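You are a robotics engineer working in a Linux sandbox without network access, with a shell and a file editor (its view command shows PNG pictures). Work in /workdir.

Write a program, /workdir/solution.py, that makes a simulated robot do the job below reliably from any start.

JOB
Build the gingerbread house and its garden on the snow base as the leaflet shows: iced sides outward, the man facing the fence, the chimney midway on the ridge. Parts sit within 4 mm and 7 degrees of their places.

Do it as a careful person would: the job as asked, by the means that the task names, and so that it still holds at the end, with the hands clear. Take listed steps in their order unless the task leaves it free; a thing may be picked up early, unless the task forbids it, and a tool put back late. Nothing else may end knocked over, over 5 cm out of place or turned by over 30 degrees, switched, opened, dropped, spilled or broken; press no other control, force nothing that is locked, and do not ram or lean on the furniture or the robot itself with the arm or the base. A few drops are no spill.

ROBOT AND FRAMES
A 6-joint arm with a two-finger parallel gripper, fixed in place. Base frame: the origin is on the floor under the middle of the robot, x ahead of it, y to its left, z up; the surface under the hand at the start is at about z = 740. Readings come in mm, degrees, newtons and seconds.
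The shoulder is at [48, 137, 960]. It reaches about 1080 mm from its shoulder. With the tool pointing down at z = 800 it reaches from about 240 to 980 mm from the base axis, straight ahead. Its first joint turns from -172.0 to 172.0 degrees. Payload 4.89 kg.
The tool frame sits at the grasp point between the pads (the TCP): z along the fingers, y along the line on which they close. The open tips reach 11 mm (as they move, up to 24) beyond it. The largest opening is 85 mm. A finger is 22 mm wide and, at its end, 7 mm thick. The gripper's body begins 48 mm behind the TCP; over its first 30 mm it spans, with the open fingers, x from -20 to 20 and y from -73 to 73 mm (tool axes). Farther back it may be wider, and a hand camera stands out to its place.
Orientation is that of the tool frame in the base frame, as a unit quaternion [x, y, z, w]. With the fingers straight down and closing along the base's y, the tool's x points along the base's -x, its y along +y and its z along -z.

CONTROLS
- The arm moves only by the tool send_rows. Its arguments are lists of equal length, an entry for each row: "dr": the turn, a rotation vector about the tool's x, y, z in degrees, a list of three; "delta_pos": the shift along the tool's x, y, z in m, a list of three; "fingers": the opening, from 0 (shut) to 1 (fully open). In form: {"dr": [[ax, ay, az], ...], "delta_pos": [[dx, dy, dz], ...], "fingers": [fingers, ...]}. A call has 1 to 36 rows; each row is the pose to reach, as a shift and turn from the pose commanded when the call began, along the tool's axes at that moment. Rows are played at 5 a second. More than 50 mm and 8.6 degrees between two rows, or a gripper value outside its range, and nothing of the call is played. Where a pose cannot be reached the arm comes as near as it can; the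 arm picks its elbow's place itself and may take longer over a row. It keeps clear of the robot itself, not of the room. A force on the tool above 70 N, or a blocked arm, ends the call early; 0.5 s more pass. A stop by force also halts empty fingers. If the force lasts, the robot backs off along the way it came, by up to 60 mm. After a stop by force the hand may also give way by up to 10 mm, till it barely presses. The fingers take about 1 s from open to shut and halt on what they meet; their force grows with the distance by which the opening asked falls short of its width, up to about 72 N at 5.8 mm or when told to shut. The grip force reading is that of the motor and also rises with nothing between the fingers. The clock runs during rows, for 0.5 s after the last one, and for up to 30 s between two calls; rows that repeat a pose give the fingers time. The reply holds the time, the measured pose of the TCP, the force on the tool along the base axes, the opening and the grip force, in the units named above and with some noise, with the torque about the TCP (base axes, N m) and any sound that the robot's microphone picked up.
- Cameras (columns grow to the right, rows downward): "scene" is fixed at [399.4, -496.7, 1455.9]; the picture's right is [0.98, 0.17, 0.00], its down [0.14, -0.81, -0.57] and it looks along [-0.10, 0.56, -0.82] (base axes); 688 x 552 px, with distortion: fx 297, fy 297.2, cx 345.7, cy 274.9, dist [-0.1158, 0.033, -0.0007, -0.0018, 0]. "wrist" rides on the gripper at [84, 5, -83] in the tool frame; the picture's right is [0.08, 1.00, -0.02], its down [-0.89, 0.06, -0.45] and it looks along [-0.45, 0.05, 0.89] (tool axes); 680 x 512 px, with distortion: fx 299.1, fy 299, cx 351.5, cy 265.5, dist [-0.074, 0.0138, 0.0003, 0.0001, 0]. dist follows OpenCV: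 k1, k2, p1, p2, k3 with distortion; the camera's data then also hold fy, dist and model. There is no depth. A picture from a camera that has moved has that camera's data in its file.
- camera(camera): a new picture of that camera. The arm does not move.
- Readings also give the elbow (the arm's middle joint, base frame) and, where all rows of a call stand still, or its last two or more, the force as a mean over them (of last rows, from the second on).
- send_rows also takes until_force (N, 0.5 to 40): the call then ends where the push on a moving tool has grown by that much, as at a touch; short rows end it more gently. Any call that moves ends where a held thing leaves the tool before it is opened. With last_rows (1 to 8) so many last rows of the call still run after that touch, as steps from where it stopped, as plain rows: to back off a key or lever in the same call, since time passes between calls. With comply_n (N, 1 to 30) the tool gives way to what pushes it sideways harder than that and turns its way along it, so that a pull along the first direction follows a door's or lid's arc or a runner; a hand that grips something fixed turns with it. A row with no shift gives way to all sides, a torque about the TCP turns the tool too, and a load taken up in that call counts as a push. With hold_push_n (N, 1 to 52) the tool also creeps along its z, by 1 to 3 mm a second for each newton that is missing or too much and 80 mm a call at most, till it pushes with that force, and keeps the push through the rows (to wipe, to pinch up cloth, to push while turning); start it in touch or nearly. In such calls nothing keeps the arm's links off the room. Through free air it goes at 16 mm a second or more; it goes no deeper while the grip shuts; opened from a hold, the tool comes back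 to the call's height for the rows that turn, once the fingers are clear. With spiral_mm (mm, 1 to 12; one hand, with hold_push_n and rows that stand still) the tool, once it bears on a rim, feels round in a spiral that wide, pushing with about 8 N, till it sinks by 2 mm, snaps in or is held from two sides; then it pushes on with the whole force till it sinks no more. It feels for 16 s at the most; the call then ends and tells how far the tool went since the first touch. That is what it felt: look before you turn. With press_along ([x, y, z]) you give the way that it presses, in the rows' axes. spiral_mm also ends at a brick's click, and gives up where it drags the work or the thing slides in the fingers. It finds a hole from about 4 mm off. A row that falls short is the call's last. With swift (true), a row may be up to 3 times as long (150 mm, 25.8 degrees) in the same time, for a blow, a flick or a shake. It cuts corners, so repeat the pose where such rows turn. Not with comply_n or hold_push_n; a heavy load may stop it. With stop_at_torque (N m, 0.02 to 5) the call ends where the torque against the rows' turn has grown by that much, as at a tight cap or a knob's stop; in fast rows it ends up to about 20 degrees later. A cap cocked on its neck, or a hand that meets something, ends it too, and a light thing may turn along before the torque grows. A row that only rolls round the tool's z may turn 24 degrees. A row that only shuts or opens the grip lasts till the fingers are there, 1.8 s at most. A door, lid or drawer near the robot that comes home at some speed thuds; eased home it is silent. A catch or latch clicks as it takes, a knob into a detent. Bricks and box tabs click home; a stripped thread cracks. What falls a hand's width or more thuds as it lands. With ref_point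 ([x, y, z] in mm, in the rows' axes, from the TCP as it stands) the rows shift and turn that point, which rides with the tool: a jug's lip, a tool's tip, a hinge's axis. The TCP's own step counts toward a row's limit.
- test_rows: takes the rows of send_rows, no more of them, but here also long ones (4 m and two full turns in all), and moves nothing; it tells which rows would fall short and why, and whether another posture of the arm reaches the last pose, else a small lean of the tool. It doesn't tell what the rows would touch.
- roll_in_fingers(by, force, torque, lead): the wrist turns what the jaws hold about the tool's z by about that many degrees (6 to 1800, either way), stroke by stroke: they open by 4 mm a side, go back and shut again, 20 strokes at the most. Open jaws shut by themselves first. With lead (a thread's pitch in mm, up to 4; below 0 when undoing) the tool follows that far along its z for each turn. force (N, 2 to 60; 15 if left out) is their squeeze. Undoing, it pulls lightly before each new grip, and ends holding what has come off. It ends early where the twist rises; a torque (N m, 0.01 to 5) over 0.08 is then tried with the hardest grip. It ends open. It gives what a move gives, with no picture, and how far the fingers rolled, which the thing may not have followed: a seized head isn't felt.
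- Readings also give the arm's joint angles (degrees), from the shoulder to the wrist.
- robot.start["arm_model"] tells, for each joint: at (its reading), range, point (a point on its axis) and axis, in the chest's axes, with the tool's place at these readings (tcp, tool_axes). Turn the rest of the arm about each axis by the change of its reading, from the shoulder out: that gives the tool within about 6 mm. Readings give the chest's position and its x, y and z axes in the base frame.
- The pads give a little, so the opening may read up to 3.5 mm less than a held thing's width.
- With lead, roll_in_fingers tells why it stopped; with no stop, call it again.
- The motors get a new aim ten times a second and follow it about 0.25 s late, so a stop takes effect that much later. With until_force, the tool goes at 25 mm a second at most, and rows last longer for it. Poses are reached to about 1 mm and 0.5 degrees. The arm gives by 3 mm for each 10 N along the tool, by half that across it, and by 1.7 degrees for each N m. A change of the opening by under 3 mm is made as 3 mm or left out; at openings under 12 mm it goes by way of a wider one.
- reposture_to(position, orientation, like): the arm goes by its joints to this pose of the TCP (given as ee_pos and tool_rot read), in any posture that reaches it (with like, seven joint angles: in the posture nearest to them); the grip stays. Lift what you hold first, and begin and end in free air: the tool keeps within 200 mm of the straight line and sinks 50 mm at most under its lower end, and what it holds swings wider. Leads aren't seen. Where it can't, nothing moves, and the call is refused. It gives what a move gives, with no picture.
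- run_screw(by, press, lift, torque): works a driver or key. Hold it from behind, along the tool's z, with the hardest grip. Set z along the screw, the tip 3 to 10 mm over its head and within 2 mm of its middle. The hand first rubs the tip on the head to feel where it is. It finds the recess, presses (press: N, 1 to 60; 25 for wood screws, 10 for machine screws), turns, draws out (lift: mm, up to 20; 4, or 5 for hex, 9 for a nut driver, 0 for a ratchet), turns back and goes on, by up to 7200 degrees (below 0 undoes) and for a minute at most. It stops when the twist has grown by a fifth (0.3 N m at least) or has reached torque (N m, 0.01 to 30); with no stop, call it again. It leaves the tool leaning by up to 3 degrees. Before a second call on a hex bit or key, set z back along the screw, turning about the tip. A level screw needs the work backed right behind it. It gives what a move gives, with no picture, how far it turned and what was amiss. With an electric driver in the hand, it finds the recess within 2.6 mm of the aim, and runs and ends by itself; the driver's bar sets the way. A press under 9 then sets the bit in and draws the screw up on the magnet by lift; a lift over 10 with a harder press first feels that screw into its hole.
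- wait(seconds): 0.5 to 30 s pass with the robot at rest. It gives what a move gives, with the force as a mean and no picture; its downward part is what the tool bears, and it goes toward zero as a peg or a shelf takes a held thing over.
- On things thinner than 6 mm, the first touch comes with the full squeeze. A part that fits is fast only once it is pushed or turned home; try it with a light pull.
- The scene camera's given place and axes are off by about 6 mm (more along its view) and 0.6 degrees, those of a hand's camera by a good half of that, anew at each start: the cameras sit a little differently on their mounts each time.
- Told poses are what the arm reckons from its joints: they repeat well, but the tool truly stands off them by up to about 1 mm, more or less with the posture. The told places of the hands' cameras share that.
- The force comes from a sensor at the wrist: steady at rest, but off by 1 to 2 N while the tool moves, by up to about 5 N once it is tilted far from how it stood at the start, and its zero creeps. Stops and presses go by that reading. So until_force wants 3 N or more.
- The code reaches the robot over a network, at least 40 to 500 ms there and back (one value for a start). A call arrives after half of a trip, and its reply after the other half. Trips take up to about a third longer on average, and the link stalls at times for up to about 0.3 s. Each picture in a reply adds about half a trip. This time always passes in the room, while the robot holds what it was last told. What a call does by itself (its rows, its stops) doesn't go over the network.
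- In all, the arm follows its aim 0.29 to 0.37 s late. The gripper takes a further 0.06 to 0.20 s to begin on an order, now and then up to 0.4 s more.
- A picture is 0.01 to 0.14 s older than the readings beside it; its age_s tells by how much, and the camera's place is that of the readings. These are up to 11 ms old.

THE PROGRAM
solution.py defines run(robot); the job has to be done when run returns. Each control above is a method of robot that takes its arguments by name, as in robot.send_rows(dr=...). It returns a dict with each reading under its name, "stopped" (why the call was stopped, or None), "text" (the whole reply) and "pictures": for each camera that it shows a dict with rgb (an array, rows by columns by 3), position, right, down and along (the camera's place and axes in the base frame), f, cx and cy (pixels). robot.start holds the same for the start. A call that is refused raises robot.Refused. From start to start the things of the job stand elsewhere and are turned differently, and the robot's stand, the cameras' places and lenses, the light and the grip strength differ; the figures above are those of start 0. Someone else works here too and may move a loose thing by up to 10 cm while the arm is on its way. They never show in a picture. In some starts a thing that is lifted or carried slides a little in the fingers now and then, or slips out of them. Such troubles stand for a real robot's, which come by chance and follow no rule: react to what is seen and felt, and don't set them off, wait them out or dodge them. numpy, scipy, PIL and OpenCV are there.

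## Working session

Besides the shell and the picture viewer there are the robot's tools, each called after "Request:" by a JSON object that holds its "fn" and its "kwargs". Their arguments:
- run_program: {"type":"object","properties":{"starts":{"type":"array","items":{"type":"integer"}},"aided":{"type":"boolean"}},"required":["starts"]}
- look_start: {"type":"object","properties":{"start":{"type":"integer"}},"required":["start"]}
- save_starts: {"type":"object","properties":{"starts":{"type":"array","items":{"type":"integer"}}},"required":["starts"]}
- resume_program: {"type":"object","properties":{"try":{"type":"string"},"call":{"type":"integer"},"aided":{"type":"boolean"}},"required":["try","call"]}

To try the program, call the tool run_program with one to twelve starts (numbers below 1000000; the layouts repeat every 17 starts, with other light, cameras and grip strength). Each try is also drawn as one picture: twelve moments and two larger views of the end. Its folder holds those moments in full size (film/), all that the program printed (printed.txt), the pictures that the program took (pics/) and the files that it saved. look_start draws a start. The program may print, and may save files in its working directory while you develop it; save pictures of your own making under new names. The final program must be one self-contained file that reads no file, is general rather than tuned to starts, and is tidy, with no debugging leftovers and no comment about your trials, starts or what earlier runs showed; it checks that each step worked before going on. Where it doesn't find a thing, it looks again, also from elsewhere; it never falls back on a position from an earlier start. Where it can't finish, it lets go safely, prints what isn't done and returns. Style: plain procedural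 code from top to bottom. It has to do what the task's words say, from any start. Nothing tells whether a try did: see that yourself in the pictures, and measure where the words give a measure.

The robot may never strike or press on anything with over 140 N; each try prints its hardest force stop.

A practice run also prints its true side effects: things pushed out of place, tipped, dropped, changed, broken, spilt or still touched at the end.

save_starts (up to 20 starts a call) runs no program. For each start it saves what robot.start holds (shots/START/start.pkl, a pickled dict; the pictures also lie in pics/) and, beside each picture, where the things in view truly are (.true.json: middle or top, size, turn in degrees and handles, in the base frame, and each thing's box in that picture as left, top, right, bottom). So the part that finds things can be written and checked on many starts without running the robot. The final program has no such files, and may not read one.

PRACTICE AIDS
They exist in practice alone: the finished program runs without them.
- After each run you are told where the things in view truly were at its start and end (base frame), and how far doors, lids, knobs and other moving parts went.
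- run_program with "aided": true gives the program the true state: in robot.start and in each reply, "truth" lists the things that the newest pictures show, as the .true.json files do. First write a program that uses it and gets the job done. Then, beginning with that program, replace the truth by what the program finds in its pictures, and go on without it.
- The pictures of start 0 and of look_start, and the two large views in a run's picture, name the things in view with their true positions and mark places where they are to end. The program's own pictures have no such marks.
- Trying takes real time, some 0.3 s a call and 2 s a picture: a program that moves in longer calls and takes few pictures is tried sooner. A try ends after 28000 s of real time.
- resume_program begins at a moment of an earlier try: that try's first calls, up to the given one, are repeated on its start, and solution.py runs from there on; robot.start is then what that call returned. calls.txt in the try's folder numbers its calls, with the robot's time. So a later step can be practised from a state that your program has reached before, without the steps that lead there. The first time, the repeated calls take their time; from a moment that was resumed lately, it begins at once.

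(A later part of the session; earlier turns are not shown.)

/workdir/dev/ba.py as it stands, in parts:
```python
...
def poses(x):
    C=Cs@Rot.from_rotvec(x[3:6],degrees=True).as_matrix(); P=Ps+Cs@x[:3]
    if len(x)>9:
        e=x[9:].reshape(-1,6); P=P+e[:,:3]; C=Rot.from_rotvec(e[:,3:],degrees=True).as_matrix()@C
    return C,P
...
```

View /workdir/tmp/a.png

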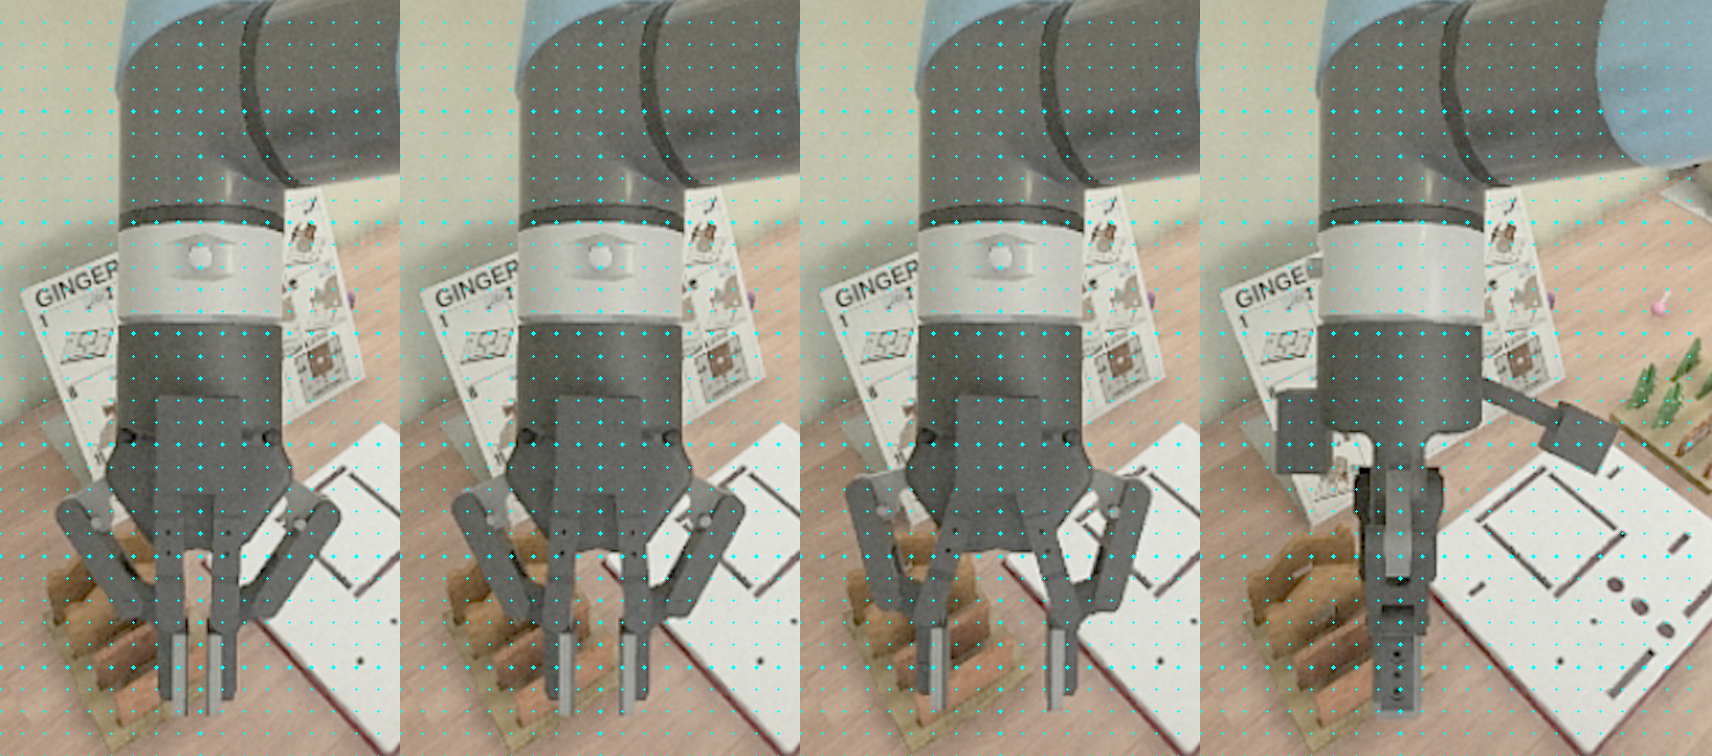

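View /workdir/tmp/b.png

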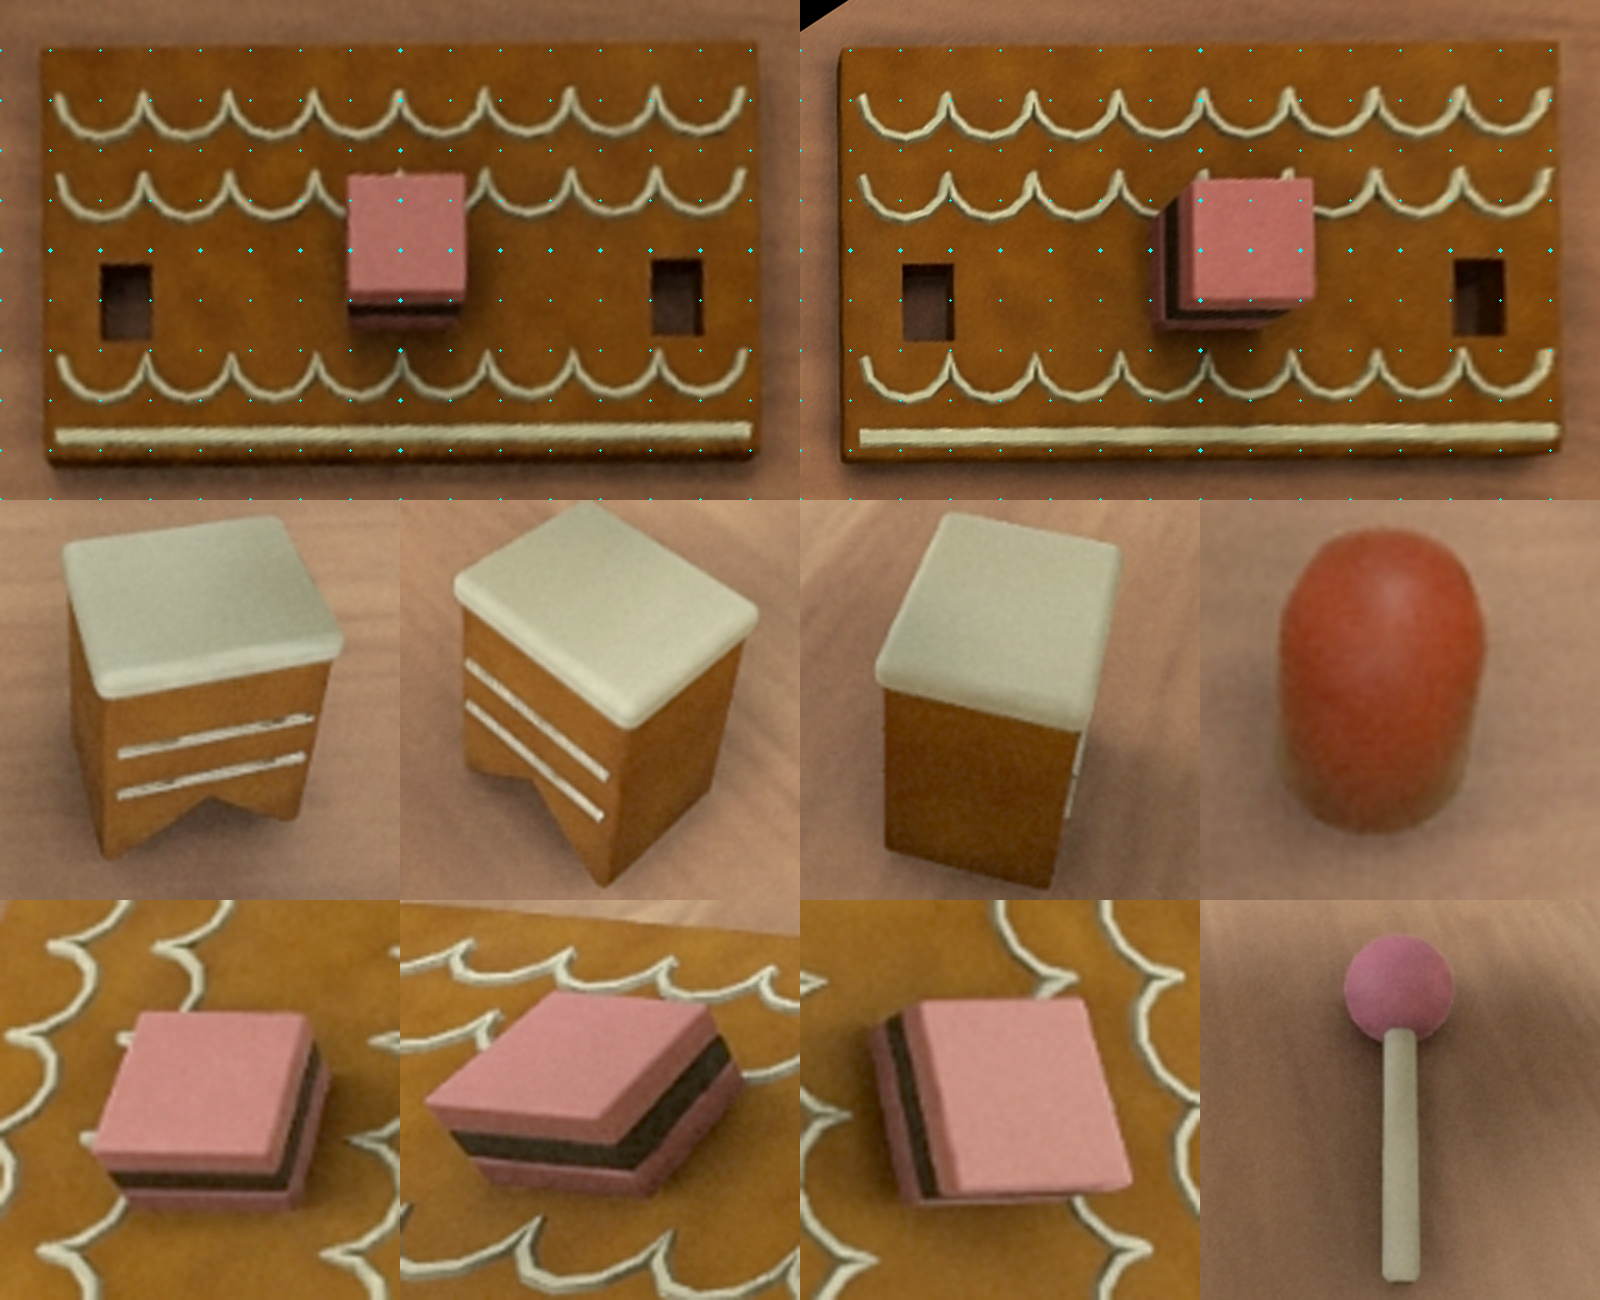

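```bash
cd /workdir
cat > dev/p1_motion.py <<'EOF'
"""Build the gingerbread house and its garden on the snow base.

All things are known by their shapes, up to one common scale. They are found by
fitting the edges of these shapes to pictures of the hand's camera. Each part is
looked at, gripped, looked at in the hand, set in by touch and checked in its place.

Lengths are in mm and angles in degrees; poses are 4x4 matrices in the base frame.
"""
from functools import lru_cache
from itertools import product
from types import SimpleNamespace

import cv2
import numpy as np
from scipy import ndimage
from scipy.spatial.transform import Rotation

# What is known about the robot and the room; run() fills it.
W = SimpleNamespace()


# ---------------------------------------------------------------- poses

def shift(x=0.0, y=0.0, z=0.0):
    pose = np.eye(4)
    pose[:3, 3] = x, y, z
    return pose


def turn(x=0.0, y=0.0, z=0.0):
    """The turn about the rotation vector (x, y, z)."""
    pose = np.eye(4)
    pose[:3, :3] = cv2.Rodrigues(np.radians([x, y, z]))[0]
    return pose


def inv(pose):
    return np.linalg.inv(pose)


def apply(pose, points):
    return np.asarray(points, float) @ pose[:3, :3].T + pose[:3, 3]


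def norm(vectors):
    return np.linalg.norm(vectors, axis=-1)


def unit(vectors):
    return vectors / (norm(vectors)[..., None] + 1e-12)


def rotvec(pose):
    return Rotation.from_matrix(pose[:3, :3]).as_rotvec(degrees=True)


def gap(a, b):
    """The distance and the angle between two poses."""
    return norm(a[:3, 3] - b[:3, 3]), norm(rotvec(inv(a) @ b))


def sind(angle):
    return np.sin(np.radians(angle))


def cosd(angle):
    return np.cos(np.radians(angle))


def atand(y, x):
    return np.degrees(np.arctan2(y, x))


# ---------------------------------------------------------------- the arm

SHOULDER = np.array([60.0, 0.0, 960.0])
UPPER_ARM, FOREARM, WRIST_SIDE, WRIST_LINK, HAND_LENGTH = 425.0, 392.0, 134.0, 100.0, 242.0
STRETCH, FOLD, SPIN_RANGE = 813.0, 190.0, 167.0
OPEN = 85.0
DOWN = np.diag([-1.0, 1.0, -1.0, 1.0])


def arm_coords(pose):
    """A tool pose as (swing, radius, height, pitch, roll, spin), which follow the joints."""
    wrist = pose[:3, 3] - HAND_LENGTH * pose[:3, 2] - SHOULDER
    side = min(1.0, WRIST_SIDE / norm(wrist[:2]))
    swing = atand(wrist[1], wrist[0]) - np.degrees(np.arcsin(side))
    local = turn(z=-swing) @ shift(-SHOULDER[0]) @ pose
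    pitch = atand(local[0, 2], -local[2, 2])
    roll = np.degrees(np.arcsin(np.clip(local[1, 2], -1, 1)))
    spin = atand(local[1, 0], local[1, 1])
    return np.array([swing, local[0, 3], local[2, 3], pitch, roll, spin])


def arm_pose(coords):
    swing, radius, height, pitch, roll, spin = coords
    place = shift(radius, WRIST_SIDE + HAND_LENGTH * sind(roll), height)
    return (shift(SHOULDER[0]) @ turn(z=swing) @ place
            @ turn(y=-pitch) @ turn(x=roll) @ turn(z=-spin) @ DOWN)


def forearm_end(coords):
    """Where the forearm ends, outward and upward from the shoulder."""
    _, radius, height, pitch, roll, _ = coords
    length = HAND_LENGTH * cosd(roll)
    return np.array([radius - length * sind(pitch) - WRIST_LINK * cosd(pitch),
                     height - SHOULDER[2] + length * cosd(pitch) - WRIST_LINK * sind(pitch)])


def reachable(pose):
    coords = arm_coords(pose)
    return (FOLD < norm(forearm_end(coords)) <= STRETCH
            and abs(coords[4]) < 72 and abs(coords[5]) < SPIN_RANGE)


def within_reach(coords):
    """The same arm coordinates, drawn in or pushed out as far as the arm's length needs."""
    out, up = forearm_end(coords)
    least, most = (np.sqrt(max(span ** 2 - up ** 2, 0.0)) for span in (FOLD + 1, STRETCH - 0.1))
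    return np.add(coords, [0, np.clip(out, max(least, 100), most) - out, 0, 0, 0, 0])


def bearing(point):
    return atand(point[1] - SHOULDER[1], point[0] - SHOULDER[0])


# ---------------------------------------------------------------- moving

def take_reading(reply):
    W.tool = shift(*reply["ee_pos"])
    W.tool[:3, :3] = Rotation.from_quat(reply["tool_rot"]).as_matrix()
    W.width = reply["grip_width"]
    W.force = np.array(reply.get("mean force", reply["wrist_force"]))


def line(start, end, step=40.0, angle_step=7.0):
    """Poses along the straight way between two poses, without the first."""
    distance, angle = gap(start, end)
    count = max(1, int(np.ceil(max(distance / step, angle / angle_step))))
    move, spin = end[:3, 3] - start[:3, 3], rotvec(inv(start) @ end)
    return [shift(*move * part) @ start @ turn(*spin * part)
            for part in np.arange(1, count + 1) / count]


def follow(poses, **options):
    """Play poses as rows. False if a force or the arm's limits ended the move early."""
    for first in range(0, len(poses), 36):
        rows = [inv(W.tool) @ pose for pose in poses[first:first + 36]]
        reply = W.robot.send_rows(dr=[rotvec(row).tolist() for row in rows],
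                                  delta_pos=[(row[:3, 3] / 1000).tolist() for row in rows],
                                  fingers=[W.opening / OPEN] * len(rows), **options)
        take_reading(reply)
        distance, angle = gap(W.tool, poses[first + len(rows) - 1])
        if reply["stopped"] or distance > 8 or angle > 1.5:
            return False
    return True
EOF
cat > dev/x4.py <<'EOF'

import pickle
def sweep(a,b):
    for n in range(1,200):
        P=[arm_pose(within_reach(a+(b-a)*k/n)) for k in range(n+1)]
        if all(gap(p,q)[0]<42 and gap(p,q)[1]<7 for p,q in zip(P,P[1:])): return P[1:]
def campose(c):
    T=shift(*c['position']); T[:3,:3]=np.array([c['right'],c['down'],c['along']]).T; return T
def view_pose(point,distance,pitch,roll,spin):
    spot=apply(W.mount,distance*unit(np.array([0,-0.15,1])))
    c=np.array([bearing(point),600,900,pitch,roll,spin],float)
    for _ in range(8):
        e=turn(z=-c[0])[:3,:3]@(point-apply(arm_pose(c),spot))
        c[:3]+=atand(e[1],norm((point-SHOULDER)[:2])),e[0],e[2]
    return within_reach(c)
def run(robot):
    W.robot=robot; W.opening=OPEN; take_reading(robot.start)
    W.mount=inv(W.tool)@campose(robot.start['pictures']['wrist'])
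    B=np.array(robot.start['truth'][0]['centre']); az=bearing(B)
    out=[]
    def go(c,tag):
        ok=follow(sweep(arm_coords(W.tool),c)+[arm_pose(c)])
        if not ok: print('fail',tag,np.round(c))
        r=robot.camera(camera='wrist'); out.append(dict(tag=tag,pic=r['pictures']['wrist'],tool=W.tool,truth=r['truth']))
    for sw,rad,pi in [(-55,480,0),(-30,480,0),(-5,480,0),(20,480,0),(28,750,0),(10,750,0),(-8,750,0),(-26,750,0),(-44,750,0),(-62,750,0)]:
        go(within_reach([az+sw-(8 if rad<600 else 0),rad,1050,pi,0,0]),'survey')
    for d,p,r,s in [(300,0,0,0),(280,22,0,0),(250,0,-20,80),(250,15,0,160),(250,-20,0,0),(250,0,20,-80),(250,0,0,-160)]:
        c=view_pose(B,d,p,r,s); c[2]=max(c[2],905)
        go(within_reach(c),'cal')
    pickle.dump(dict(start=robot.start,views=out),open('survey.pkl','wb'))
EOF
cat dev/p1_motion.py dev/x4.py > solution.py; python3 -c "
from solution import *
for c in ([10,600,900,20,-15,150],[-40,700,800,-20,35,-100]): print(arm_coords(arm_pose(c)))
W.mount=shift(80,0,-83)@turn(y=-25)@turn(z=90)
for d,p,r,s in [(300,0,0,0),(280,22,0,0),(250,0,-20,80),(250,15,0,160),(250,-20,0,0),(250,0,20,-80),(250,0,0,-160)]:
    c=view_pose(np.array([700,0,750.]),d,p,r,s); print(np.round(c),np.round((arm_pose(c)@W.mount)[:3,3]))
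"
```

```text
[ 10. 600. 900.  20. -15. 150.]
[ -40.  700.  800.  -20.   35. -100.]
[-12. 621. 955.   0.   0.   0.] [ 617.   18. 1038.]
[-12. 557. 922.  22.   0.   0.] [530.  36. 969.]
[ -1. 642. 900.   0. -20.  80.] [689. 148. 951.]
[-12. 576. 899.  15.   0. 160.] [707.  23. 999.]
[-12. 688. 894. -20.   0.   0.] [ 715.   -3. 1000.]
[-24. 586. 900.   0.  20. -80.] [ 628. -130.  951.]
[ -12.  618.  907.    0.    0. -160.] [760. -37. 990.]
```

Request:
{"fn": "run_program", "kwargs": {"starts": [102,103,104,105,106,107,108,109,110], "aided": true}}

```text
start 102: the program ran to its end; ended at 50 s after 34 calls; force stops 0; side effects: none; picture: runs/007_start102/film.png
truly, at the start (base frame, mm): snow base middle [649.0, 362.0, 749.0], turned -162.0 degrees; window gable middle [747.0, 691.0, 799.0], turned 96.0 degrees; door gable middle [782.0, 694.0, 799.0], turned 96.0 degrees; side wall middle [712.0, 687.0, 776.0], turned 96.0 degrees; roof panel middle [487.0, 642.0, 751.0], turned -72.0 degrees; lower tree half middle [826.0, 166.0, 777.0], turned 93.0 degrees; upper tree half middle [831.0, 83.0, 776.0], turned -87.0 degrees; biscuit fence middle [756.0, 162.0, 764.0], turned 93.0 degrees; cake pop middle [762.0, -22.0, 748.0], turned -115.0 degrees; side wall middle [677.0, 684.0, 776.0], turned 96.0 degrees; roof panel middle [609.0, 110.0, 751.0], turned -73.0 degrees; lower tree half middle [791.0, 164.0, 777.0], turned 93.0 degrees; upper tree half middle [796.0, 81.0, 776.0], turned -87.0 degrees; biscuit fence middle [720.0, 160.0, 764.0], turned 93.0 degrees; cake pop middle [561.0, -103.0, 748.0], turned -122.0 degrees; gingerbread man middle [760.0, 79.0, 778.0], turned 93.0 degrees
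truly, at the end (base frame, mm): snow base middle [649.0, 362.0, 749.0], turned -162.0 degrees; window gable middle [747.0, 691.0, 799.0], turned 96.0 degrees; door gable middle [782.0, 694.0, 799.0], turned 96.0 degrees; side wall middle [712.0, 687.0, 776.0], turned 96.0 degrees; roof panel middle [487.0, 642.0, 751.0], turned -72.0 degrees; biscuit fence middle [756.0, 162.0, 764.0], turned 93.0 degrees; side wall middle [677.0, 684.0, 776.0], turned 96.0 degrees; roof panel middle [609.0, 110.0, 751.0], turned -73.0 degrees; lower tree half middle [791.0, 164.0, 777.0], turned 93.0 degrees; biscuit fence middle [720.0, 160.0, 764.0], turned 93.0 degrees; cake pop middle [561.0, -103.0, 748.0], turned -122.0 degrees; gingerbread man middle [760.0, 79.0, 778.0], turned 93.0 degrees; biscuit chimney middle [580.0, 739.0, 760.0], turned 144.0 degrees; yellow gumdrop middle [460.0, 44.0, 752.0], turned 165.0 degrees; purple gumdrop middle [494.0, 290.0, 752.0], turned -164.0 degrees; figure rack middle [776.0, 121.0, 747.0], turned -87.0 degrees

start 103: the program ran to its end; ended at 52 s after 34 calls; force stops 0; side effects: none; picture: runs/007_start103/film.png
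truly, at the start (base frame, mm): snow base middle [624.0, 298.0, 740.0], turned -89.0 degrees; window gable middle [774.0, 505.0, 790.0], turned 66.0 degrees; door gable middle [742.0, 519.0, 790.0], turned 66.0 degrees; side wall middle [709.0, 534.0, 768.0], turned 66.0 degrees; roof panel middle [454.0, 531.0, 741.0], turned -173.0 degrees; lower tree half middle [775.0, 94.0, 769.0], turned -89.0 degrees; upper tree half middle [778.0, 9.0, 768.0], turned -88.0 degrees; biscuit fence middle [703.0, 91.0, 755.0], turned 92.0 degrees; cake pop middle [448.0, -171.0, 738.0], turned 131.0 degrees; side wall middle [677.0, 548.0, 768.0], turned 66.0 degrees; roof panel middle [567.0, 4.0, 741.0], turned -82.0 degrees; lower tree half middle [739.0, 92.0, 769.0], turned 91.0 degrees; upper tree half middle [742.0, 8.0, 768.0], turned -88.0 degrees; biscuit fence middle [668.0, 90.0, 755.0], turned 92.0 degrees; cake pop middle [870.0, -25.0, 738.0], turned 167.0 degrees; gingerbread man middle [706.0, 7.0, 769.0], turned 92.0 degrees
truly, at the end (base frame, mm): snow base middle [624.0, 298.0, 740.0], turned -89.0 degrees; window gable middle [774.0, 505.0, 790.0], turned 66.0 degrees; door gable middle [742.0, 519.0, 790.0], turned 66.0 degrees; side wall middle [709.0, 534.0, 768.0], turned 66.0 degrees; roof panel middle [454.0, 531.0, 741.0], turned -173.0 degrees; lower tree half middle [775.0, 94.0, 769.0], turned -89.0 degrees; upper tree half middle [778.0, 9.0, 768.0], turned -88.0 degrees; biscuit fence middle [703.0, 91.0, 755.0], turned 92.0 degrees; cake pop middle [448.0, -171.0, 738.0], turned 131.0 degrees; side wall middle [677.0, 548.0, 768.0], turned 66.0 degrees; roof panel middle [567.0, 4.0, 741.0], turned -82.0 degrees; lower tree half middle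 [739.0, 92.0, 769.0], turned 91.0 degrees; upper tree half middle [742.0, 8.0, 768.0], turned -88.0 degrees; biscuit fence middle [668.0, 90.0, 755.0], turned 92.0 degrees; cake pop middle [870.0, -25.0, 738.0], turned 167.0 degrees; gingerbread man middle [706.0, 7.0, 769.0], turned 92.0 degrees

start 104: the program ran to its end; ended at 62 s after 34 calls; force stops 0; side effects: none; picture: runs/007_start104/film.png
truly, at the start (base frame, mm): snow base middle [586.0, 346.0, 750.0], turned -70.0 degrees; window gable middle [704.0, 642.0, 807.0], turned -82.0 degrees; door gable middle [743.0, 648.0, 807.0], turned -82.0 degrees; side wall middle [664.0, 637.0, 781.0], turned 98.0 degrees; roof panel middle [529.0, 635.0, 752.0], turned -84.0 degrees; lower tree half middle [767.0, 148.0, 782.0], turned 94.0 degrees; upper tree half middle [774.0, 54.0, 781.0], turned -86.0 degrees; biscuit fence middle [687.0, 142.0, 768.0], turned 94.0 degrees; cake pop middle [567.0, 29.0, 748.0], turned 156.0 degrees; side wall middle [625.0, 631.0, 781.0], turned 98.0 degrees; roof panel middle [424.0, 62.0, 752.0], turned -34.0 degrees; lower tree half middle [727.0, 145.0, 782.0], turned 94.0 degrees; upper tree half middle [734.0, 51.0, 781.0], turned -86.0 degrees; biscuit fence middle [647.0, 139.0, 768.0], turned 94.0 degrees; cake pop middle [545.0, -59.0, 748.0], turned 22.0 degrees; gingerbread man middle [694.0, 47.0, 783.0], turned 94.0 degrees
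truly, at the end (base frame, mm): snow base middle [586.0, 346.0, 750.0], turned -70.0 degrees; window gable middle [704.0, 642.0, 807.0], turned -82.0 degrees; door gable middle [743.0, 648.0, 807.0], turned -82.0 degrees; side wall middle [664.0, 637.0, 781.0], turned 98.0 degrees; roof panel middle [529.0, 635.0, 752.0], turned -84.0 degrees; lower tree half middle [767.0, 148.0, 782.0], turned 94.0 degrees; upper tree half middle [774.0, 54.0, 781.0], turned -86.0 degrees; biscuit fence middle [687.0, 142.0, 768.0], turned 94.0 degrees; cake pop middle [567.0, 29.0, 748.0], turned 156.0 degrees; side wall middle [625.0, 631.0, 781.0], turned 98.0 degrees; roof panel middle [424.0, 62.0, 752.0], turned -34.0 degrees; lower tree half middle [727.0, 145.0, 782.0], turned 94.0 degrees; upper tree half middle [734.0, 51.0, 781.0], turned -86.0 degrees; biscuit fence middle [647.0, 139.0, 768.0], turned 94.0 degrees; cake pop middle [545.0, -59.0, 748.0], turned 22.0 degrees; gingerbread man middle [694.0, 47.0, 783.0], turned 94.0 degrees

start 105: the program ran to its end; ended at 66 s after 34 calls; force stops 0; side effects: none; picture: runs/007_start105/film.png
truly, at the start (base frame, mm): snow base middle [714.0, 279.0, 749.0], turned -98.0 degrees; window gable middle [885.0, 524.0, 803.0], turned 94.0 degrees; door gable middle [847.0, 521.0, 803.0], turned 94.0 degrees; side wall middle [809.0, 518.0, 779.0], turned 94.0 degrees; roof panel middle [638.0, 553.0, 751.0], turned -87.0 degrees; lower tree half middle [832.0, 60.0, 780.0], turned 89.0 degrees; upper tree half middle [827.0, -30.0, 779.0], turned -93.0 degrees; biscuit fence middle [756.0, 64.0, 766.0], turned 87.0 degrees; cake pop middle [475.0, 65.0, 748.0], turned -3.0 degrees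; side wall middle [771.0, 516.0, 779.0], turned 94.0 degrees; roof panel middle [614.0, 49.0, 751.0], turned -111.0 degrees; lower tree half middle [794.0, 62.0, 780.0], turned 87.0 degrees; upper tree half middle [789.0, -28.0, 779.0], turned -93.0 degrees; biscuit fence middle [718.0, 66.0, 766.0], turned 87.0 degrees; cake pop middle [672.0, -113.0, 748.0], turned -132.0 degrees; gingerbread man middle [751.0, -26.0, 781.0], turned 87.0 degrees
truly, at the end (base frame, mm): snow base middle [714.0, 279.0, 749.0], turned -98.0 degrees; window gable middle [885.0, 524.0, 803.0], turned 94.0 degrees; door gable middle [847.0, 521.0, 803.0], turned 94.0 degrees; side wall middle [809.0, 518.0, 779.0], turned 94.0 degrees; roof panel middle [638.0, 553.0, 751.0], turned -87.0 degrees; biscuit fence middle [756.0, 64.0, 766.0], turned 87.0 degrees; cake pop middle [475.0, 65.0, 748.0], turned -3.0 degrees; side wall middle [771.0, 516.0, 779.0], turned 94.0 degrees; roof panel middle [614.0, 49.0, 751.0], turned -111.0 degrees; lower tree half middle [794.0, 62.0, 780.0], turned 87.0 degrees; biscuit fence middle [718.0, 66.0, 766.0], turned 87.0 degrees; cake pop middle [672.0, -113.0, 748.0], turned -132.0 degrees; biscuit chimney middle [845.0, 623.0, 761.0], turned -66.0 degrees; red gumdrop middle [513.0, 120.0, 753.0], turned -120.0 degrees; yellow gumdrop middle [533.0, -150.0, 753.0], turned -169.0 degrees; purple gumdrop middle [712.0, -211.0, 753.0], turned -109.0 degrees

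start 106: the program ran to its end; ended at 53 s after 34 calls; force stops 0; side effects: none; picture: runs/007_start106/film.png
truly, at the start (base frame, mm): snow base middle [720.0, 235.0, 745.0], turned -86.0 degrees; window gable middle [848.0, 526.0, 802.0], turned 79.0 degrees; door gable middle [887.0, 518.0, 802.0], turned 79.0 degrees; side wall middle [809.0, 534.0, 777.0], turned 79.0 degrees; roof panel middle [646.0, 499.0, 748.0], turned -108.0 degrees; lower tree half middle [890.0, 18.0, 778.0], turned 91.0 degrees; upper tree half middle [890.0, -76.0, 777.0], turned -89.0 degrees; biscuit fence middle [810.0, 18.0, 763.0], turned 91.0 degrees; cake pop middle [516.0, 13.0, 744.0], turned -176.0 degrees; side wall middle [770.0, 541.0, 777.0], turned 79.0 degrees; roof panel middle [671.0, -45.0, 748.0], turned -70.0 degrees; lower tree half middle [850.0, 18.0, 778.0], turned 91.0 degrees; upper tree half middle [851.0, -76.0, 777.0], turned -89.0 degrees; biscuit fence middle [771.0, 17.0, 763.0], turned 91.0 degrees; cake pop middle [870.0, -148.0, 751.0], turned 18.0 degrees; gingerbread man middle [811.0, -76.0, 779.0], turned 91.0 degrees
truly, at the end (base frame, mm): snow base middle [720.0, 235.0, 745.0], turned -86.0 degrees; window gable middle [848.0, 526.0, 802.0], turned 79.0 degrees; door gable middle [887.0, 518.0, 802.0], turned 79.0 degrees; side wall middle [809.0, 534.0, 777.0], turned 79.0 degrees; roof panel middle [646.0, 499.0, 748.0], turned -108.0 degrees; lower tree half middle [890.0, 18.0, 778.0], turned 91.0 degrees; upper tree half middle [890.0, -76.0, 777.0], turned -89.0 degrees; biscuit fence middle [810.0, 18.0, 763.0], turned 91.0 degrees; cake pop middle [516.0, 13.0, 744.0], turned -176.0 degrees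; side wall middle [770.0, 541.0, 777.0], turned 79.0 degrees; roof panel middle [671.0, -45.0, 748.0], turned -70.0 degrees; lower tree half middle [850.0, 18.0, 778.0], turned 91.0 degrees; upper tree half middle [851.0, -76.0, 777.0], turned -89.0 degrees; biscuit fence middle [771.0, 17.0, 763.0], turned 91.0 degrees; cake pop middle [870.0, -148.0, 751.0], turned 18.0 degrees; gingerbread man middle [811.0, -76.0, 779.0], turned 91.0 degrees

start 107: the program ran to its end; ended at 68 s after 34 calls; force stops 0; side effects: none; picture: runs/007_start107/film.png
truly, at the start (base frame, mm): snow base middle [686.0, 308.0, 751.0], turned -93.0 degrees; window gable middle [746.0, 598.0, 808.0], turned -83.0 degrees; door gable middle [786.0, 603.0, 808.0], turned -83.0 degrees; side wall middle [706.0, 594.0, 782.0], turned 97.0 degrees; roof panel middle [658.0, 741.0, 753.0], turned 174.0 degrees; lower tree half middle [782.0, 88.0, 783.0], turned 86.0 degrees; upper tree half middle [774.0, -6.0, 782.0], turned -94.0 degrees; biscuit fence middle [702.0, 94.0, 769.0], turned 86.0 degrees; cake pop middle [741.0, -126.0, 749.0], turned -120.0 degrees; side wall middle [667.0, 589.0, 782.0], turned 97.0 degrees; roof panel middle [463.0, 71.0, 753.0], turned -15.0 degrees; lower tree half middle [742.0, 91.0, 783.0], turned 85.0 degrees; upper tree half middle [735.0, -3.0, 782.0], turned -94.0 degrees; biscuit fence middle [662.0, 97.0, 769.0], turned 86.0 degrees; cake pop middle [810.0, 23.0, 757.0], turned 63.0 degrees; gingerbread man middle [695.0, 0.0, 784.0], turned 86.0 degrees
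truly, at the end (base frame, mm): snow base middle [686.0, 308.0, 751.0], turned -93.0 degrees; window gable middle [746.0, 598.0, 808.0], turned -83.0 degrees; door gable middle [786.0, 603.0, 808.0], turned -83.0 degrees; side wall middle [706.0, 594.0, 782.0], turned 97.0 degrees; roof panel middle [658.0, 741.0, 753.0], turned 174.0 degrees; lower tree half middle [782.0, 88.0, 783.0], turned 86.0 degrees; upper tree half middle [774.0, -6.0, 782.0], turned -94.0 degrees; biscuit fence middle [702.0, 94.0, 769.0], turned 86.0 degrees; cake pop middle [741.0, -126.0, 749.0], turned -120.0 degrees; side wall middle [667.0, 589.0, 782.0], turned 97.0 degrees; roof panel middle [463.0, 71.0, 753.0], turned -15.0 degrees; lower tree half middle [742.0, 91.0, 783.0], turned 85.0 degrees; upper tree half middle [735.0, -3.0, 782.0], turned -94.0 degrees; biscuit fence middle [662.0, 97.0, 769.0], turned 86.0 degrees; cake pop middle [810.0, 23.0, 757.0], turned 63.0 degrees; gingerbread man middle [695.0, 0.0, 784.0], turned 86.0 degrees

start 108: the program ran to its end; ended at 52 s after 34 calls; force stops 0; side effects: none; picture: runs/007_start108/film.png
truly, at the start (base frame, mm): snow base middle [607.0, 214.0, 743.0], turned -175.0 degrees; window gable middle [813.0, 446.0, 799.0], turned 83.0 degrees; door gable middle [774.0, 451.0, 799.0], turned 83.0 degrees; side wall middle [736.0, 456.0, 774.0], turned 83.0 degrees; roof panel middle [584.0, 457.0, 746.0], turned -92.0 degrees; lower tree half middle [775.0, -57.0, 775.0], turned 87.0 degrees; upper tree half middle [771.0, -149.0, 774.0], turned -93.0 degrees; biscuit fence middle [698.0, -53.0, 761.0], turned 87.0 degrees; cake pop middle [578.0, 36.0, 742.0], turned -118.0 degrees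; side wall middle [697.0, 460.0, 774.0], turned 83.0 degrees; roof panel middle [583.0, -67.0, 746.0], turned -94.0 degrees; lower tree half middle [737.0, -55.0, 775.0], turned 87.0 degrees; upper tree half middle [733.0, -147.0, 774.0], turned -93.0 degrees; biscuit fence middle [659.0, -52.0, 761.0], turned 87.0 degrees; cake pop middle [347.0, 101.0, 742.0], turned 4.0 degrees; gingerbread man middle [694.0, -145.0, 776.0], turned 87.0 degrees
truly, at the end (base frame, mm): snow base middle [607.0, 214.0, 743.0], turned -175.0 degrees; window gable middle [813.0, 446.0, 799.0], turned 83.0 degrees; door gable middle [774.0, 451.0, 799.0], turned 83.0 degrees; side wall middle [736.0, 456.0, 774.0], turned 83.0 degrees; roof panel middle [584.0, 457.0, 746.0], turned -92.0 degrees; lower tree half middle [775.0, -57.0, 775.0], turned 87.0 degrees; upper tree half middle [771.0, -149.0, 774.0], turned -93.0 degrees; biscuit fence middle [698.0, -53.0, 761.0], turned 87.0 degrees; cake pop middle [578.0, 36.0, 742.0], turned -118.0 degrees; side wall middle [697.0, 460.0, 774.0], turned 83.0 degrees; roof panel middle [583.0, -67.0, 746.0], turned -94.0 degrees; lower tree half middle [737.0, -55.0, 775.0], turned 87.0 degrees; upper tree half middle [733.0, -147.0, 774.0], turned -93.0 degrees; biscuit fence middle [659.0, -52.0, 761.0], turned 87.0 degrees; cake pop middle [347.0, 101.0, 742.0], turned 4.0 degrees; gingerbread man middle [694.0, -145.0, 776.0], turned 87.0 degrees

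start 109: the program ran to its end; ended at 48 s after 34 calls; force stops 0; side effects: none; picture: runs/007_start109/film.png
truly, at the start (base frame, mm): snow base middle [618.0, 459.0, 748.0], turned -99.0 degrees; window gable middle [677.0, 766.0, 802.0], turned 110.0 degrees; door gable middle [713.0, 778.0, 802.0], turned 110.0 degrees; side wall middle [641.0, 753.0, 778.0], turned 110.0 degrees; roof panel middle [288.0, 652.0, 750.0], turned -83.0 degrees; lower tree half middle [750.0, 219.0, 779.0], turned 106.0 degrees; upper tree half middle [774.0, 133.0, 778.0], turned -74.0 degrees; biscuit fence middle [677.0, 198.0, 765.0], turned 106.0 degrees; cake pop middle [368.0, 522.0, 747.0], turned 33.0 degrees; side wall middle [606.0, 740.0, 778.0], turned 110.0 degrees; roof panel middle [521.0, 140.0, 750.0], turned 180.0 degrees; lower tree half middle [713.0, 209.0, 779.0], turned 106.0 degrees; upper tree half middle [738.0, 122.0, 778.0], turned -74.0 degrees; biscuit fence middle [641.0, 188.0, 765.0], turned 106.0 degrees; cake pop middle [407.0, 370.0, 747.0], turned 13.0 degrees; gingerbread man middle [701.0, 112.0, 780.0], turned 106.0 degrees
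truly, at the end (base frame, mm): snow base middle [618.0, 459.0, 748.0], turned -99.0 degrees; window gable middle [677.0, 766.0, 802.0], turned 110.0 degrees; door gable middle [713.0, 778.0, 802.0], turned 110.0 degrees; side wall middle [641.0, 753.0, 778.0], turned 110.0 degrees; roof panel middle [288.0, 652.0, 750.0], turned -83.0 degrees; lower tree half middle [750.0, 219.0, 779.0], turned 106.0 degrees; biscuit fence middle [677.0, 198.0, 765.0], turned 106.0 degrees; cake pop middle [368.0, 522.0, 747.0], turned 33.0 degrees; side wall middle [606.0, 740.0, 778.0], turned 110.0 degrees; roof panel middle [521.0, 140.0, 750.0], turned 180.0 degrees; lower tree half middle [713.0, 209.0, 779.0], turned 106.0 degrees; biscuit fence middle [641.0, 188.0, 765.0], turned 106.0 degrees; cake pop middle [407.0, 370.0, 747.0], turned 13.0 degrees; biscuit chimney middle [528.0, 742.0, 760.0], turned -116.0 degrees; red gumdrop middle [556.0, 71.0, 751.0], turned -33.0 degrees; gingerbread leaflet middle [908.0, 510.0, 869.0], turned -86.0 degrees

start 110: the program ran to its end; ended at 50 s after 34 calls; force stops 0; side effects: none; picture: runs/007_start110/film.png
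truly, at the start (base frame, mm): snow base middle [773.0, -389.0, 749.0], turned -133.0 degrees; window gable middle [974.0, -254.0, 805.0], turned -135.0 degrees; door gable middle [1002.0, -282.0, 805.0], turned -135.0 degrees; side wall middle [946.0, -226.0, 780.0], turned 45.0 degrees; roof panel middle [665.0, -136.0, 751.0], turned 122.0 degrees; lower tree half middle [702.0, -653.0, 781.0], turned 40.0 degrees; upper tree half middle [631.0, -713.0, 780.0], turned -140.0 degrees; biscuit fence middle [651.0, -593.0, 767.0], turned 40.0 degrees; cake pop middle [536.0, -323.0, 748.0], turned 169.0 degrees; side wall middle [918.0, -199.0, 780.0], turned 45.0 degrees; roof panel middle [509.0, -522.0, 751.0], turned -120.0 degrees; lower tree half middle [677.0, -623.0, 781.0], turned -140.0 degrees; upper tree half middle [605.0, -683.0, 780.0], turned -140.0 degrees; biscuit fence middle [626.0, -563.0, 767.0], turned 40.0 degrees; cake pop middle [403.0, -545.0, 748.0], turned -78.0 degrees; gingerbread man middle [580.0, -653.0, 782.0], turned 40.0 degrees
truly, at the end (base frame, mm): snow base middle [773.0, -389.0, 749.0], turned -133.0 degrees; window gable middle [974.0, -254.0, 805.0], turned -135.0 degrees; door gable middle [1002.0, -282.0, 805.0], turned -135.0 degrees; side wall middle [946.0, -226.0, 780.0], turned 45.0 degrees; roof panel middle [665.0, -136.0, 751.0], turned 122.0 degrees; lower tree half middle [702.0, -653.0, 781.0], turned 40.0 degrees; upper tree half middle [631.0, -713.0, 780.0], turned -140.0 degrees; biscuit fence middle [651.0, -593.0, 767.0], turned 40.0 degrees; cake pop middle [536.0, -323.0, 748.0], turned 169.0 degrees; side wall middle [918.0, -199.0, 780.0], turned 45.0 degrees; roof panel middle [509.0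, -522.0, 751.0], turned -120.0 degrees; lower tree half middle [677.0, -623.0, 781.0], turned -140.0 degrees; upper tree half middle [605.0, -683.0, 780.0], turned -140.0 degrees; biscuit fence middle [626.0, -563.0, 767.0], turned 40.0 degrees; cake pop middle [403.0, -545.0, 748.0], turned -78.0 degrees; gingerbread man middle [580.0, -653.0, 782.0], turned 40.0 degrees
```

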